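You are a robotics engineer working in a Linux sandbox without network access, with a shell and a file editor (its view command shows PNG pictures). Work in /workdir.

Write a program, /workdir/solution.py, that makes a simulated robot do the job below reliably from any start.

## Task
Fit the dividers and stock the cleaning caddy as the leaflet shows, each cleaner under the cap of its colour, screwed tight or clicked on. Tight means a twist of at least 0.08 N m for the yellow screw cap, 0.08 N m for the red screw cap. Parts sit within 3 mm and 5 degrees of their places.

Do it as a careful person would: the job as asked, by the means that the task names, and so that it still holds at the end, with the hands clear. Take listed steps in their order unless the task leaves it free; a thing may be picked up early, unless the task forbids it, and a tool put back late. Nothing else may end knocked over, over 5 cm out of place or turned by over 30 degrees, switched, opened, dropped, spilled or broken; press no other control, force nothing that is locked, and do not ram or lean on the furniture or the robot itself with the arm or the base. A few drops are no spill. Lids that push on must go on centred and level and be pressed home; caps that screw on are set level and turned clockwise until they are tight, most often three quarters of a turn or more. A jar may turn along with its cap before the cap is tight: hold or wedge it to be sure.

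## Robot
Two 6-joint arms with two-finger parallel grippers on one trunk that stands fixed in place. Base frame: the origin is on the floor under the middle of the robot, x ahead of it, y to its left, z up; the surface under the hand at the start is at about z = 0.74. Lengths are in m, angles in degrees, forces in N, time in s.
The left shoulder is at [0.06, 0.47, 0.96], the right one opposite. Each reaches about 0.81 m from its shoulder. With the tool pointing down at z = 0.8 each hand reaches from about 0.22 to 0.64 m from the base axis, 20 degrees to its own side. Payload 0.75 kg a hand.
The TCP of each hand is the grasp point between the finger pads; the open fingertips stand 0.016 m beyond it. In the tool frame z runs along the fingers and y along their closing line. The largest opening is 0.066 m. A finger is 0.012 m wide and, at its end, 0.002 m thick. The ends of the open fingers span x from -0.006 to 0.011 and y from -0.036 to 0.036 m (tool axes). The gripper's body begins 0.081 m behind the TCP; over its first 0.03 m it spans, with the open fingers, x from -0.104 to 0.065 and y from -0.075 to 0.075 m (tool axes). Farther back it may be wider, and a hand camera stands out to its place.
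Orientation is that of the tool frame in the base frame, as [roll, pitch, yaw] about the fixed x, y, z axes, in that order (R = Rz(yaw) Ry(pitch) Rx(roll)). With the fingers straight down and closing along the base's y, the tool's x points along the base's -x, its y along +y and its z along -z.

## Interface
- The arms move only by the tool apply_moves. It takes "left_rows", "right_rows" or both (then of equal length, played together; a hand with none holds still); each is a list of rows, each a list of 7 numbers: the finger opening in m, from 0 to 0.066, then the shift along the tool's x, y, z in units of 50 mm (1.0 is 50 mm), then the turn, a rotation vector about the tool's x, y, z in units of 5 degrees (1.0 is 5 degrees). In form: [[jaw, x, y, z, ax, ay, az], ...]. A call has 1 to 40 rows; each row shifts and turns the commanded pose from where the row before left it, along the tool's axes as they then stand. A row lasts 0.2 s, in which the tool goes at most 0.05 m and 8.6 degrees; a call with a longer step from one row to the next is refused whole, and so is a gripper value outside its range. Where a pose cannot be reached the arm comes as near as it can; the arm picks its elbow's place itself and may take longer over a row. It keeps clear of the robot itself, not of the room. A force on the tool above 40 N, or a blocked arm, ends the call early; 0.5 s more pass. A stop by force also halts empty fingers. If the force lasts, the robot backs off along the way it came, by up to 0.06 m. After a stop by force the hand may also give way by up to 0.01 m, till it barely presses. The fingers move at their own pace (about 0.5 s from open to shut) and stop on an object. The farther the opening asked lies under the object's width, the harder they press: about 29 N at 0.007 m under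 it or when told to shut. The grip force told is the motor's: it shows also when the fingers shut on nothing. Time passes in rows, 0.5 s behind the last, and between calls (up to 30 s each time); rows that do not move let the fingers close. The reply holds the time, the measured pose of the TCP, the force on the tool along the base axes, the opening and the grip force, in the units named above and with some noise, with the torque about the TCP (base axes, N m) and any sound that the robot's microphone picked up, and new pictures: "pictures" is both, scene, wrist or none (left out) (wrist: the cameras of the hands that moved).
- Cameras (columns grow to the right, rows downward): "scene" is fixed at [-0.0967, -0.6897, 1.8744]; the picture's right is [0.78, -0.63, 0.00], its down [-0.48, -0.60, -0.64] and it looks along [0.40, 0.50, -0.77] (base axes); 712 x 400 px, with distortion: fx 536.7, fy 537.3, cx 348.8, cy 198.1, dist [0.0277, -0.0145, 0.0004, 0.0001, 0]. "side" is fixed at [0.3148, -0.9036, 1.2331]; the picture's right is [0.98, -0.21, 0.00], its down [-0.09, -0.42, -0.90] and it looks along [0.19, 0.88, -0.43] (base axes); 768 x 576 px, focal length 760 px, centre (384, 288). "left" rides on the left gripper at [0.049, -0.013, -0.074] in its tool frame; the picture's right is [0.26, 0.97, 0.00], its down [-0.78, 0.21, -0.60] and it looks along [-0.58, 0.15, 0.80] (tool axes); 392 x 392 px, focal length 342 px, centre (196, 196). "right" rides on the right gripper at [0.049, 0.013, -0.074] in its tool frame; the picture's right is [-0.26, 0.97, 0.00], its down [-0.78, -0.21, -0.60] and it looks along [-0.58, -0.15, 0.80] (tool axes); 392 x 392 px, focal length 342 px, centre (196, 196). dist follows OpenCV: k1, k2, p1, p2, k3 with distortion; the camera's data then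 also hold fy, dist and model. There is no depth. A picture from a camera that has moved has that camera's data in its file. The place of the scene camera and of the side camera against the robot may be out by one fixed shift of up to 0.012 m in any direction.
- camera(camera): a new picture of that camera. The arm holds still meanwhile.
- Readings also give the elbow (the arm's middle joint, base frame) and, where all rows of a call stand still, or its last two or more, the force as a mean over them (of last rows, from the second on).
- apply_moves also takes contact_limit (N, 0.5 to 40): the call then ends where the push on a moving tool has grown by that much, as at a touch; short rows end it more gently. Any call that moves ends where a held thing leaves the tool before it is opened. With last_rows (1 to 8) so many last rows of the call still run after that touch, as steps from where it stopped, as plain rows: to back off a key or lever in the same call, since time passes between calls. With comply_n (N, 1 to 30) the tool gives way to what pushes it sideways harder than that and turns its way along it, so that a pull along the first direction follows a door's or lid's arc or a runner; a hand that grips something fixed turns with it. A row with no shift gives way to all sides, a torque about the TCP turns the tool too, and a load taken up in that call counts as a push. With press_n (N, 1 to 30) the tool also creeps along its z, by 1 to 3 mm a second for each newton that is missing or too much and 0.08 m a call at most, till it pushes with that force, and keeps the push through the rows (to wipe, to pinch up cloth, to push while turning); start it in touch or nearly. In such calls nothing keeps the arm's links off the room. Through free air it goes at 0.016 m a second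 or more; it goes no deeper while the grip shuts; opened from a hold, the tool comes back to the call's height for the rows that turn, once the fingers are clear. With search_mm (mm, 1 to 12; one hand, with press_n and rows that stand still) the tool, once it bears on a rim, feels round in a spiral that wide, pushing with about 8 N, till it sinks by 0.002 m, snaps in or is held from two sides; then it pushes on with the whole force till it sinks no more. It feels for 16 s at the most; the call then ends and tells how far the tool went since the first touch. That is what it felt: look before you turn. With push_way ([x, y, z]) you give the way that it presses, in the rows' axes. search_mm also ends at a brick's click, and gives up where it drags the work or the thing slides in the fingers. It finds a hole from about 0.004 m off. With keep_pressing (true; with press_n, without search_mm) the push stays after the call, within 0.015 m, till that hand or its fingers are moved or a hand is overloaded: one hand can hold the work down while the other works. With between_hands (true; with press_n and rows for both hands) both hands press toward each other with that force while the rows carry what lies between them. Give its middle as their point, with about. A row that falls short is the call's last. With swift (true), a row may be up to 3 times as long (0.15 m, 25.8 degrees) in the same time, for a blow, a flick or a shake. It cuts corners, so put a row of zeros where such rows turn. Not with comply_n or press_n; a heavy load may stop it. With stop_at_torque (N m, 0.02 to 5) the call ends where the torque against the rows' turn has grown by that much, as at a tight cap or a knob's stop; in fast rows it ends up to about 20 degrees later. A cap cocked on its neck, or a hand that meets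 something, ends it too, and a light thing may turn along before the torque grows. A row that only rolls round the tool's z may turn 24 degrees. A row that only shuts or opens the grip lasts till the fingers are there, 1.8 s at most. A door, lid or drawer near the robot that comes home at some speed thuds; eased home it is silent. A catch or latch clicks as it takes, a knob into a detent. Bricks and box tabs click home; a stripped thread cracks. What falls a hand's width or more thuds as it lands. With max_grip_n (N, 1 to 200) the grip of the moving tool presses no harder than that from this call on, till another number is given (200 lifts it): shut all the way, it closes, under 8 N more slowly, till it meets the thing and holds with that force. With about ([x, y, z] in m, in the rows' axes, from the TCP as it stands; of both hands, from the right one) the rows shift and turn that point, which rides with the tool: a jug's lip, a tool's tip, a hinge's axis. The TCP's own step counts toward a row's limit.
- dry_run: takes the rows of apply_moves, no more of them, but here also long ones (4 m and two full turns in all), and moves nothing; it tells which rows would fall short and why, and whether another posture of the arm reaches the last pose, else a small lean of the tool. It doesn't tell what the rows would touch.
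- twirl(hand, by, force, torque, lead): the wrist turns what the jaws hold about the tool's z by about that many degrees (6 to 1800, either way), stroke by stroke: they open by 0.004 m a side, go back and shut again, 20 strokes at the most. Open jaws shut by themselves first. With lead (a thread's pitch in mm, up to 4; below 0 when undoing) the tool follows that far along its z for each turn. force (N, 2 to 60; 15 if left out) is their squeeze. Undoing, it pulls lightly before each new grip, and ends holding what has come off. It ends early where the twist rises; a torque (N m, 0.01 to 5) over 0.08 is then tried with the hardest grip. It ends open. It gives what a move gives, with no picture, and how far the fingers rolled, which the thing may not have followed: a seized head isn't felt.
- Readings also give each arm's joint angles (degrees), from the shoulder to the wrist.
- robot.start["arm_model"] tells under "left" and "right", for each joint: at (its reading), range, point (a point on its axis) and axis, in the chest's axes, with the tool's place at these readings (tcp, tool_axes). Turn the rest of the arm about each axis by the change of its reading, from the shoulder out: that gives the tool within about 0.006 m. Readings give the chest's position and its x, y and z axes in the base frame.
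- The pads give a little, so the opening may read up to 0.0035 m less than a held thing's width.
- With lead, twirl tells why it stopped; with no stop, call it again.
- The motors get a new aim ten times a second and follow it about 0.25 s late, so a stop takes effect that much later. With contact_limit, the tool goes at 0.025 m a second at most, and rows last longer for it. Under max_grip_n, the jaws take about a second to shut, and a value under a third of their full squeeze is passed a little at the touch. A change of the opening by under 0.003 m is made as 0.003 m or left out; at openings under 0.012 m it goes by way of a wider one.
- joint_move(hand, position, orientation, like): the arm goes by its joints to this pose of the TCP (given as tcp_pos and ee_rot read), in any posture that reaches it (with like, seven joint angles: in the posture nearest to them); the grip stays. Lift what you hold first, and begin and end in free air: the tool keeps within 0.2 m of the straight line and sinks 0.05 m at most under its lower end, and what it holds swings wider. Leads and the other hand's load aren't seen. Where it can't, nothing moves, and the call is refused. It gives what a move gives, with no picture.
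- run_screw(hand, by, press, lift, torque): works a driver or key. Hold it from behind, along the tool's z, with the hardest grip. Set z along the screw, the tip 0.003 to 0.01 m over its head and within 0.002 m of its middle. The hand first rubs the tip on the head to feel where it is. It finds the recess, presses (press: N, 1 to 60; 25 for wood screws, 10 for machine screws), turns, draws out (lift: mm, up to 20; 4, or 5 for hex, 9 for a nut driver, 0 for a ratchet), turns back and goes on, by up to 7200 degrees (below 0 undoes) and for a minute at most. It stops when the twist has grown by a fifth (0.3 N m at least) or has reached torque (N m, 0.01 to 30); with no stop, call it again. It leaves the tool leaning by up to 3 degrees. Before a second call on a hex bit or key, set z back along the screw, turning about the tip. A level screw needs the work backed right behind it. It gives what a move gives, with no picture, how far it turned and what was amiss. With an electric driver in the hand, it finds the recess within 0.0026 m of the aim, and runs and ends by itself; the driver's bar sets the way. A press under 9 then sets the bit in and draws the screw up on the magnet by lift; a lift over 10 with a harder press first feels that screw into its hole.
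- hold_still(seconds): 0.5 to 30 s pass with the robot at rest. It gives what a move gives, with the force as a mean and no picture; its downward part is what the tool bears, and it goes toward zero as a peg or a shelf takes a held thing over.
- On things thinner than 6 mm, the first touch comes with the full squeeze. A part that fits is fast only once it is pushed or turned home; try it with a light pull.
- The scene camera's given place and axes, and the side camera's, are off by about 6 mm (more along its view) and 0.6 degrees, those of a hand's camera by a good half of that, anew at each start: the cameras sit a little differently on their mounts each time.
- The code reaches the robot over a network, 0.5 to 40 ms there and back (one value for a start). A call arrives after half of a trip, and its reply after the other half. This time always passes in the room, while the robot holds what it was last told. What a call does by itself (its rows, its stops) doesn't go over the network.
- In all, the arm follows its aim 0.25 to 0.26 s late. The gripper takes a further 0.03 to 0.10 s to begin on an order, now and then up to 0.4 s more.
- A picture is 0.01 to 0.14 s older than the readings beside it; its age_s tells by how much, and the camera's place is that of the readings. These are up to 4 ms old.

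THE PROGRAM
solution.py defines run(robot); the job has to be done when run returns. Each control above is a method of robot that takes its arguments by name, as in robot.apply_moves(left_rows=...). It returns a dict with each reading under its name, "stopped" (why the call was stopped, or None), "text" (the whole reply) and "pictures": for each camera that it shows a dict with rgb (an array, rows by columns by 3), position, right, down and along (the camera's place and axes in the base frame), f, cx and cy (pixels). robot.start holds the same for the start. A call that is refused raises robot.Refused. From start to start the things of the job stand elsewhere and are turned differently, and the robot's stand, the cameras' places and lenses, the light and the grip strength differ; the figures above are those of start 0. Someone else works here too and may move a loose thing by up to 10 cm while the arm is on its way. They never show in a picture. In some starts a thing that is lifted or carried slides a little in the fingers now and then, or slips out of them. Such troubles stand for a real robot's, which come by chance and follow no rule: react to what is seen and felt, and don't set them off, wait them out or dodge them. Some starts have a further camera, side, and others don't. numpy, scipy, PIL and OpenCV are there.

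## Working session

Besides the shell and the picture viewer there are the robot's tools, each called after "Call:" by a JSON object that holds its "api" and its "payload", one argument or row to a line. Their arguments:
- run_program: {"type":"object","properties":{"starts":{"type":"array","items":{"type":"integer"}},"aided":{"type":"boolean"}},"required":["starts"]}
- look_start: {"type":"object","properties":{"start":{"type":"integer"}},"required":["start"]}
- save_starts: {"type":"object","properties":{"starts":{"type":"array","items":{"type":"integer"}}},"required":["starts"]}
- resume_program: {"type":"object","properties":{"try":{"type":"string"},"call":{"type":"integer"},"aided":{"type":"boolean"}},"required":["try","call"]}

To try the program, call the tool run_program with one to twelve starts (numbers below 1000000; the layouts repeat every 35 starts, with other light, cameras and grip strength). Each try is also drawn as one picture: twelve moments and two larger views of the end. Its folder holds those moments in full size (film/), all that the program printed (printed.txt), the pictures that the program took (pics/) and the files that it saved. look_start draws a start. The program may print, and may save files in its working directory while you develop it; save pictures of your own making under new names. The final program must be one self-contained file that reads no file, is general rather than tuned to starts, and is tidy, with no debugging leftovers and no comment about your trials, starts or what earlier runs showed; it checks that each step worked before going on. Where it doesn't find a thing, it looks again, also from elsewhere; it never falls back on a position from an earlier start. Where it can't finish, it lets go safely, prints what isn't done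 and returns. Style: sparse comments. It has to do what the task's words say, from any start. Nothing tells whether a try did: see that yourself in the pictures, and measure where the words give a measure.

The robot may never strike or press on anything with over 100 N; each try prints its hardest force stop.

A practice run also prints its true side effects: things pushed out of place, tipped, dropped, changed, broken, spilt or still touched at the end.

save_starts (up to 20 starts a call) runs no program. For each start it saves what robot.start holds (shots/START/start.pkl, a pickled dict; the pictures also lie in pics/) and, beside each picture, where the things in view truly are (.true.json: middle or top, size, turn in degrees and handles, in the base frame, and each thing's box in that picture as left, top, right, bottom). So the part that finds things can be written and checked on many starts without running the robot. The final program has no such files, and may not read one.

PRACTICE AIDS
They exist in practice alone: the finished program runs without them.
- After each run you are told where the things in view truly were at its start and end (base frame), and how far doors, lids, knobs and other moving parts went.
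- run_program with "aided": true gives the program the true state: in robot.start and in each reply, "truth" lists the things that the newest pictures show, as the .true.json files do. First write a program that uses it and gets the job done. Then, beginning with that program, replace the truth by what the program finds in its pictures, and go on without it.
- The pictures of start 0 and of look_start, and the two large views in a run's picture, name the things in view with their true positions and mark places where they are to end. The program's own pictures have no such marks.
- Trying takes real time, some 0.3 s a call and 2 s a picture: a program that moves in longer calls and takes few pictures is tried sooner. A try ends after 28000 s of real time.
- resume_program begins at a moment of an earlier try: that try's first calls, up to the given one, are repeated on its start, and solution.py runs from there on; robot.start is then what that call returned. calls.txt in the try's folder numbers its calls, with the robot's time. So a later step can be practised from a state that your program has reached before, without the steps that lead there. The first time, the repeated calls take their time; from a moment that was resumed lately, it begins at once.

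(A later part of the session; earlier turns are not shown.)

View /workdir/runs/074_start7026/film.png

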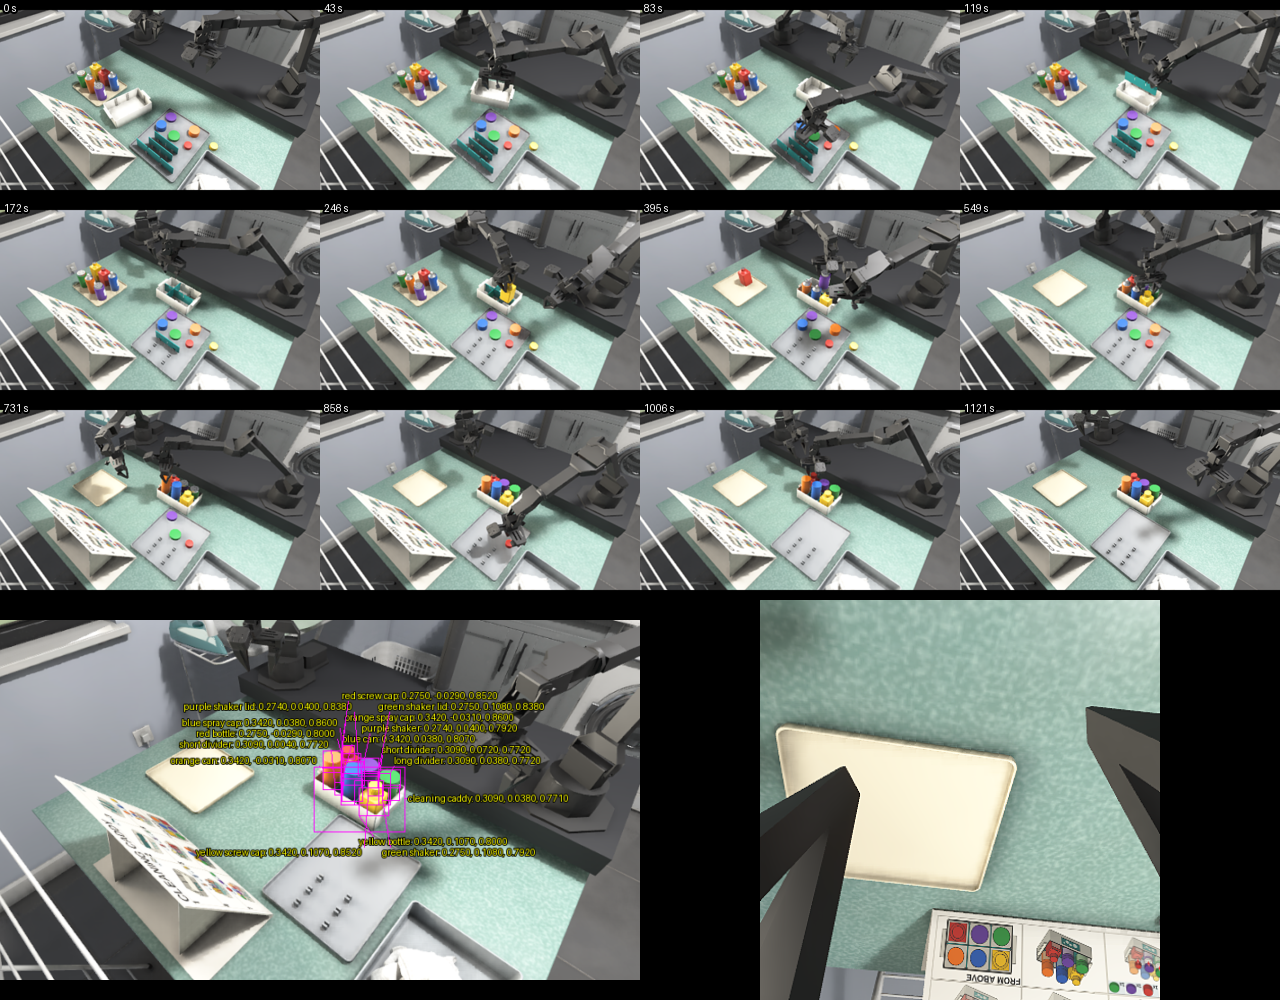

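View /workdir/runs/074_start7036/film.png

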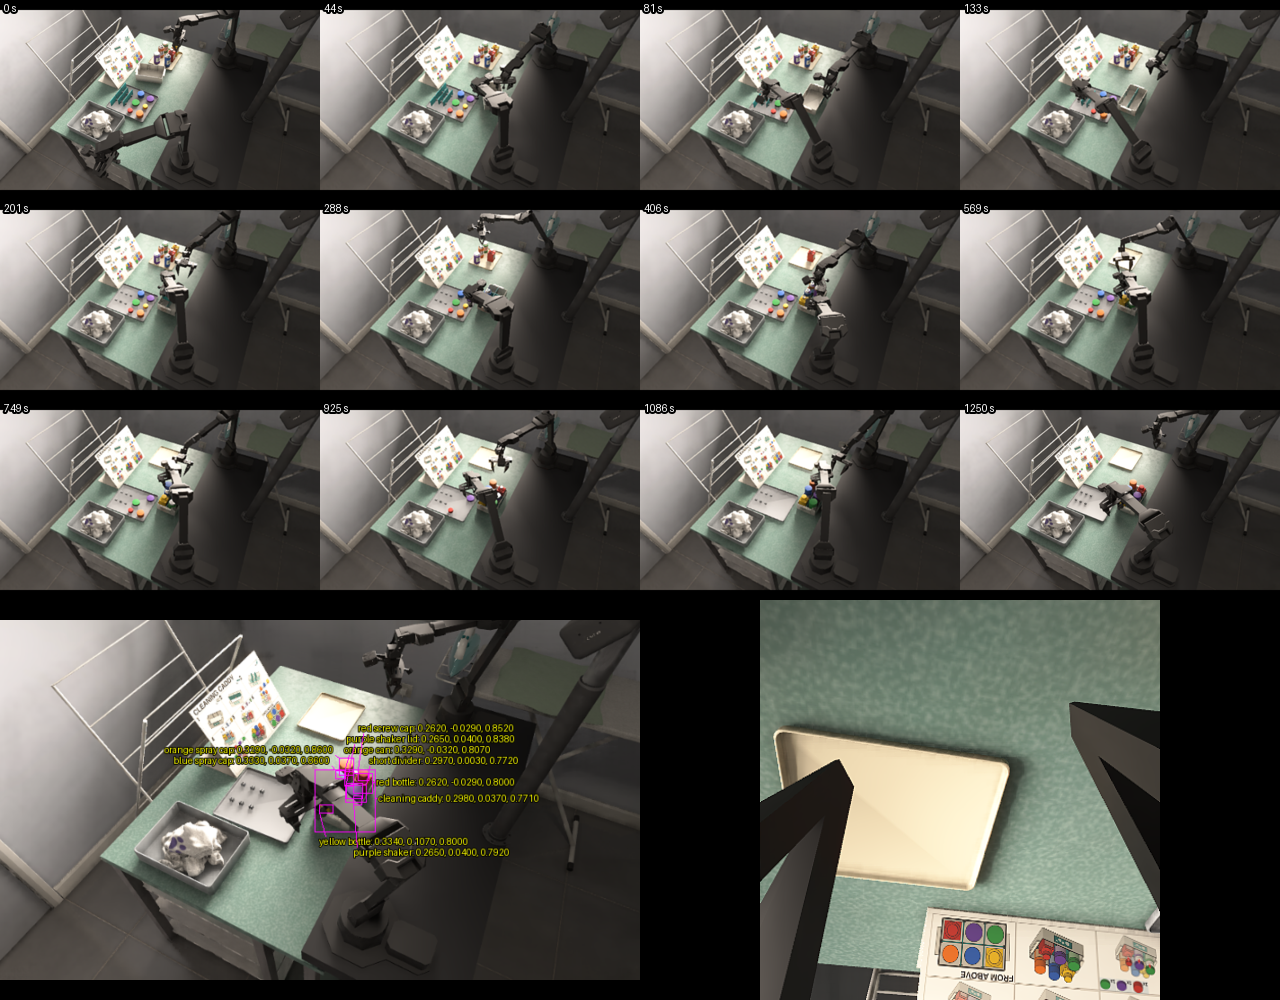

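```bash
cd /workdir && cmp solution.py runs/074_start7036/solution.py && echo same; sed -n 2170,2330p solution.py
```

```text
same
class Capping(Righting):
    """Screwing and clicking caps on, with the left hand."""

    def sweep(self, cap, centre):
        """The tool's poses through that stroke about a screw cap which leaves the open fingers the most room."""
        options = []
        for yaw in np.radians(np.arange(-180, 180, 10)):
            poses = [frame(centre, pointing(yaw - turn)) for turn in np.linspace(0, STROKE, 7)]
            joints = [self.left.joints(T, 3 * DEG) for T in poses]
            if all(q is not None for q in joints) and np.abs(np.diff(joints, axis=0)).max() < 1:
                room = min(self.room(carry(T, hand_skin(OPEN)), [cap, self.host(cap)]) for T in poses)
                options.append((min(room, 0.012) - 0.002 * abs(joints[3][5]), poses))
        if not options:
            raise Trouble(f"the {cap.name} is out of reach")
        return max(options, key=lambda option: option[0])[1]

    @staticmethod
    def held_square(cap):
        return tilt(cap.pose) < 4.5 * DEG and norm(inv(cap.pose)[:2, 3]) < 4 * MM

    def set_on(self, cap):
        """Lower a cap until it rests on its cleaner; returns whether the hand holds it ready for turning."""
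        arm, cleaner, sweep = self.left, self.host(cap), ()
        rest, above = CAP_RESTS[cleaner.kind] - CAP_SEATS[cleaner.kind], cleaner.height - CAP_SEATS[cleaner.kind]
        self.take(arm, cap, above + 0.012, above + 0.018)
        if cap.kind == "screw cap" and self.held_square(cap):
            sweep = self.sweep(cap, self.over(arm, rest)[:3, 3])
            cap.seat = standing(*cap.seat[:3, 3], heading(inv(cleaner.where()) @ sweep[0] @ cap.pose))
        self.bring(arm, above + 0.018, sweep)
        aside = ramp(arm.gripped - arm.width, MM, 5 * MM)  # at the pads' edge it swings, and settles once let go
        cap.slide(2 * aside)
        for _ in range(2):
            self.line_up(arm, above + 0.006, 1.3 * MM)
            self.move(arm, self.over(arm, rest - 0.002), pace=0.003, free=False)
            cleaner.loosen(spread(1, 0, 0.5, 1))
            cap.slide(0.3)
            self.watch(cap)
            off = self.off(cap, raised(cap.seat, rest))
            if norm(off[:2]) < 3 * MM and off[2] < 2.5 * MM and norm(off[3:5]) < (5 + 10 * aside) * DEG:
                return bool(sweep) and self.held_square(cap)
            self.move(arm, self.drawn_in(arm, raised(arm.where(), above + 0.01)), pace=SLOW, free=False)
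            cleaner.loosen(spread(1, 0, 0.5, 1))
        raise Trouble(f"the {cap.name} does not sit level on the {cleaner.name}")

    def leave_on(self, cap, height):
        """The fingers have let go: the cap is taken to lie on its cleaner, which may have been shifted."""
        self.left.held = None
        cap.put(standing(0, 0, height), spread(0.7, 2.5, 1.5, 0), self.host(cap))
        self.host(cap).hand_to(self.caddy)
        self.stand(self.host(cap), CADDY_FLOOR, spread(3, 0.3, 0.2, 12 if cap.kind == "screw cap" else 1))
        self.caddy.loosen(spread(1, 0, 0, 0.5))

    def sits(self, cap, height):
        """Whether a cap lies level on its cleaner, no higher than this; in doubt it is looked at from other sides."""
        for k in range(3):
            if k:
                cap.loosen(spread(1, 3, 2, 0))
                self.post(self.left, cap, cap.centre(), [self.left.where()])
            self.watch(cap)
            off = self.off(cap, standing(0, 0, height))
            if norm(off[:2]) < 3 * MM and off[2] < 3 * MM and norm(off[3:5]) < 5 * DEG:
                return True
        return False

    def lay_down(self, cap):
        rest = CAP_RESTS[self.host(cap).kind]
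        self.let_go(self.left, self.host(cap), 0.035)
        self.leave_on(cap, rest)
        if not self.sits(cap, rest):
            raise Trouble(f"the {cap.name} lies askew")

    def fasten(self, cap):
        cap.put(standing(0, 0, CAP_SEATS[self.host(cap).kind]), spread(0.15, 0.4, 0.1, 0), self.host(cap))
        cap.fast = True

    def press_home(self, cap):
        cleaner = self.host(cap)
        if cap.parent is not cleaner or not self.sits(cap, CAP_RESTS[cleaner.kind]):
            self.heard = ""
            self.set_on(cap)
            self.lay_down(cap)
        if "snap" not in self.heard:
            self.press(self.left, cap.top(), PUSHES, "snap")
            self.leave_on(cap, CAP_SEATS[cleaner.kind])
        if not self.sits(cap, CAP_SEATS[cleaner.kind]):
            raise Trouble(f"the {cap.name} does not go home")

    def try_pull(self, cap):
        """Lift a cap a little: it is on if its cleaner's paint still shows right under it."""
        arm, eye, cleaner = self.left, self.right, self.host(cap)
        self.take(arm, cleaner, PULL, PULL)
        for _ in range(3):
            self.post(arm, cap, cap.centre(), [arm.where()])
            pic = self.shoot(eye)
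            self.observe(eye, pic, [self.caddy, cap], [cap])
            if self.filled(eye.camera.where(), pic, cleaner, cleaner.where())[1] > 0.7:
                return
        arm.held = cap
        cap.hand_to(arm)
        cleaner.put(inv(self.caddy.where()) @ cleaner.origin, spread(3, 0.3, 0.2, 1), self.caddy)
        raise Trouble(f"the {cap.name} has not clicked on")

    def click_on(self, cap):
        """A click between two calls goes unheard, so without one the cap is tried with a pull."""
        if self.left.held is not self.host(cap):
            self.press_home(cap)
        if "snap" not in self.heard:
            self.try_pull(cap)
        self.fasten(cap)

    def straddle(self, cap):
        """Bring the open fingers down on both sides of a screw cap that lies on its bottle."""
        arm = self.left
        sweep, arm.jaw = self.sweep(cap, cap.top()), 2 * cap.half[0] + 0.016
        self.approach(arm, self.drawn_in(arm, raised(sweep[0], 0.03)), cap, cap.centre(), sweep)
        self.move(arm, sweep[0], pace=SLOW)
        self.settle(arm, sweep[0], within=2 * MM, tries=2)

    def screw_on(self, cap):
        """Turn the cap stroke by stroke; it is tight when the bottle, wedged in its cell, stops two in a row."""
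        arm, bottle, stops = self.left, self.host(cap), 0
        if cap.parent is not bottle and not self.set_on(cap):
            self.lay_down(cap)
        if cap.parent is bottle:
            self.straddle(cap)
        start = raised(arm.where(), min(0, cap.top()[2] - arm.where()[2, 3]) - 0.002)
        self.leave_on(cap, CAP_SEATS["bottle"] + 0.002)
        for stroke in range(16):
            if stroke:
                arm.jaw = 2 * cap.half[0] + 0.014
                self.move(arm, start, free=False)
            reply = self.call("twirl", hand=arm.name, by=STROKE / DEG, force=15, torque=TWIST, lead=3)
            arm.jaw, stopped = min(arm.width, OPEN), reply["stopped"] or ""
            self.take_aim(arm)
            if "nothing" in stopped:
                raise Trouble(f"the fingers have lost the {cap.name}")
            stops = stops + 1 if "torque asked" in stopped else 0
            if stops == 2:
                break
        self.withdraw(arm, 0.04)
        ran_down = stops == 2 and stroke > 6
        if not self.sits(cap, (CAP_RESTS if ran_down else CAP_SEATS)["bottle"]):
            self.unscrew(cap)
            raise Trouble(f"the {cap.name} did not take the thread")
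        if stops < 2:
            raise Trouble(f"the {cap.name} is not tight yet")
        self.fasten(cap)

    def unscrew(self, cap):
        arm = self.left
        self.straddle(cap)
        self.call("twirl", hand=arm.name, by=-900, force=20, lead=-3)
        if arm.width < 2 * cap.half[0] + 0.003:
            arm.jaw, arm.held, arm.gripped = 0, cap, arm.width
            cap.put(frame(PAD * UP + UP * 0.7 * cap.height, pointing(0)), spread(2, 3, 2, 0), arm)
        else:
            arm.jaw = min(arm.width, OPEN)
        self.take_aim(arm)


BENCH = standing(0.3, 0.03, TABLE, -np.pi / 2)
```

```bash
cd /workdir && grep -nE "open\(|pickle|imwrite|imread|np\.load|np\.save|truth|dbg|time\.sleep|start [0-9]|trial|TODO" solution.py; echo ---; grep -nE "^(import|from) " solution.py; echo ---; grep -n "print(" solution.py; echo ---; grep -n "#" solution.py | cut -c1-170; sed -n 1,20p solution.py
```

```text
---
1:from collections import namedtuple
2:from contextlib import suppress
3:from functools import lru_cache
4:from itertools import combinations_with_replacement, product
6:import cv2
7:import numpy as np
8:from scipy.linalg import block_diag
9:from scipy.spatial import ConvexHull
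10:from scipy.spatial.transform import Rotation
---
2516:        print(f"the {thing.name} slipped out")
2573:                print(f"trouble: {trouble}")
2633:    print("not done: " + "; ".join(undone) if undone else "the caddy is stocked")
---
201:# the leaflet's plan, seen from the label: colour, kind, column and row, in the order of its steps
211:# how high a cap's foot stands on its cleaner when it is laid on, and when it is fast
216:# the range of hue in degrees, and the saturation from which a paint counts
219:TABLE_TINT = (-0.19, -0.06)  # the logarithms of its red and its blue over its green
253:        img = raw * np.maximum(gains + glare[..., None] * (1 - gains), ramp(raw, 200, 252))  # clipped stays clipped
258:            if name == "orange":  # where red is clipped, orange drifts toward yellow
331:        # from above, a label's edge passes for the foot
435:    # the seventh unknown is how far blur swells the outline
708:            # the shoulder lags if it has to lift a stretched arm fast
734:# how far a guess may be off in height, lean and heading
819:                    queue.append(thing)  # its few borders are easily mistaken while the caddy is in doubt
1017:        # start anew from the fitted place, so that the guess's own error is not laid to the arm
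1234:        pace, margin = (STEADY, 0.028) if arm.held else (FAST, 0.018)  # a load may have slid down in the fingers
1334:# views over the table: the point in their middle, and the hand's turn and lean in degrees
1538:                if room > (-5 * MM if thing in self.cleaners else MM):  # at need, the fingers nudge a neighbour
1579:        if len(self.failed) > 1 or thing.fallen:  # in poor light, or among its like, its paint has to do
1596:        if thing.kind == "divider":  # tip it about its foot, or it would lever its tray along
1611:        for other in self.loose(self.things) if on_tray else ():  # the tray may have shifted
1796:        arms = self.arms[::-1] if part.parent in self.cleaners else self.arms  # a cap's height shows best from aside
1829:            if k and off[2] < -3 * MM:  # it may be dragging
1907:            if divider.parent is None:  # it rests on something
1998:        if not (arm.width > grip.width - 0.012 or MM < arm.width < 3 * MM):  # it may have flipped onto its faces
2003:        arm.held, arm.gripped, divider.seat = divider, 0, None  # it may swing round and still be held
2072:            if flat and far and spare > 0.016 and self.dividers[2] in self.racked():  # for a more upright pinch
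2199:        aside = ramp(arm.gripped - arm.width, MM, 5 * MM)  # at the pads' edge it swings, and settles once let go
2332:# a divider's way into its guides: height over its seat, shift towards the leading end and dip of that end, in mm
2475:            if tries:  # aim off by a part of the last miss
from collections import namedtuple
from contextlib import suppress
from functools import lru_cache
from itertools import combinations_with_replacement, product

import cv2
import numpy as np
from scipy.linalg import block_diag
from scipy.spatial import ConvexHull
from scipy.spatial.transform import Rotation

MM = 0.001
DEG = np.pi / 180
UP = np.array([0.0, 0.0, 1.0])
TABLE = 0.74


def rot(v):
    return cv2.Rodrigues(np.asarray(v, float))[0]
```

```bash
cd /workdir && grep -n "TWIST" solution.py; cmp solution.py final_074.py && python3 -m py_compile solution.py && echo ok
```

```text
2165:TWIST = 0.15
2301:            reply = self.call("twirl", hand=arm.name, by=STROKE / DEG, force=15, torque=TWIST, lead=3)
ok
```

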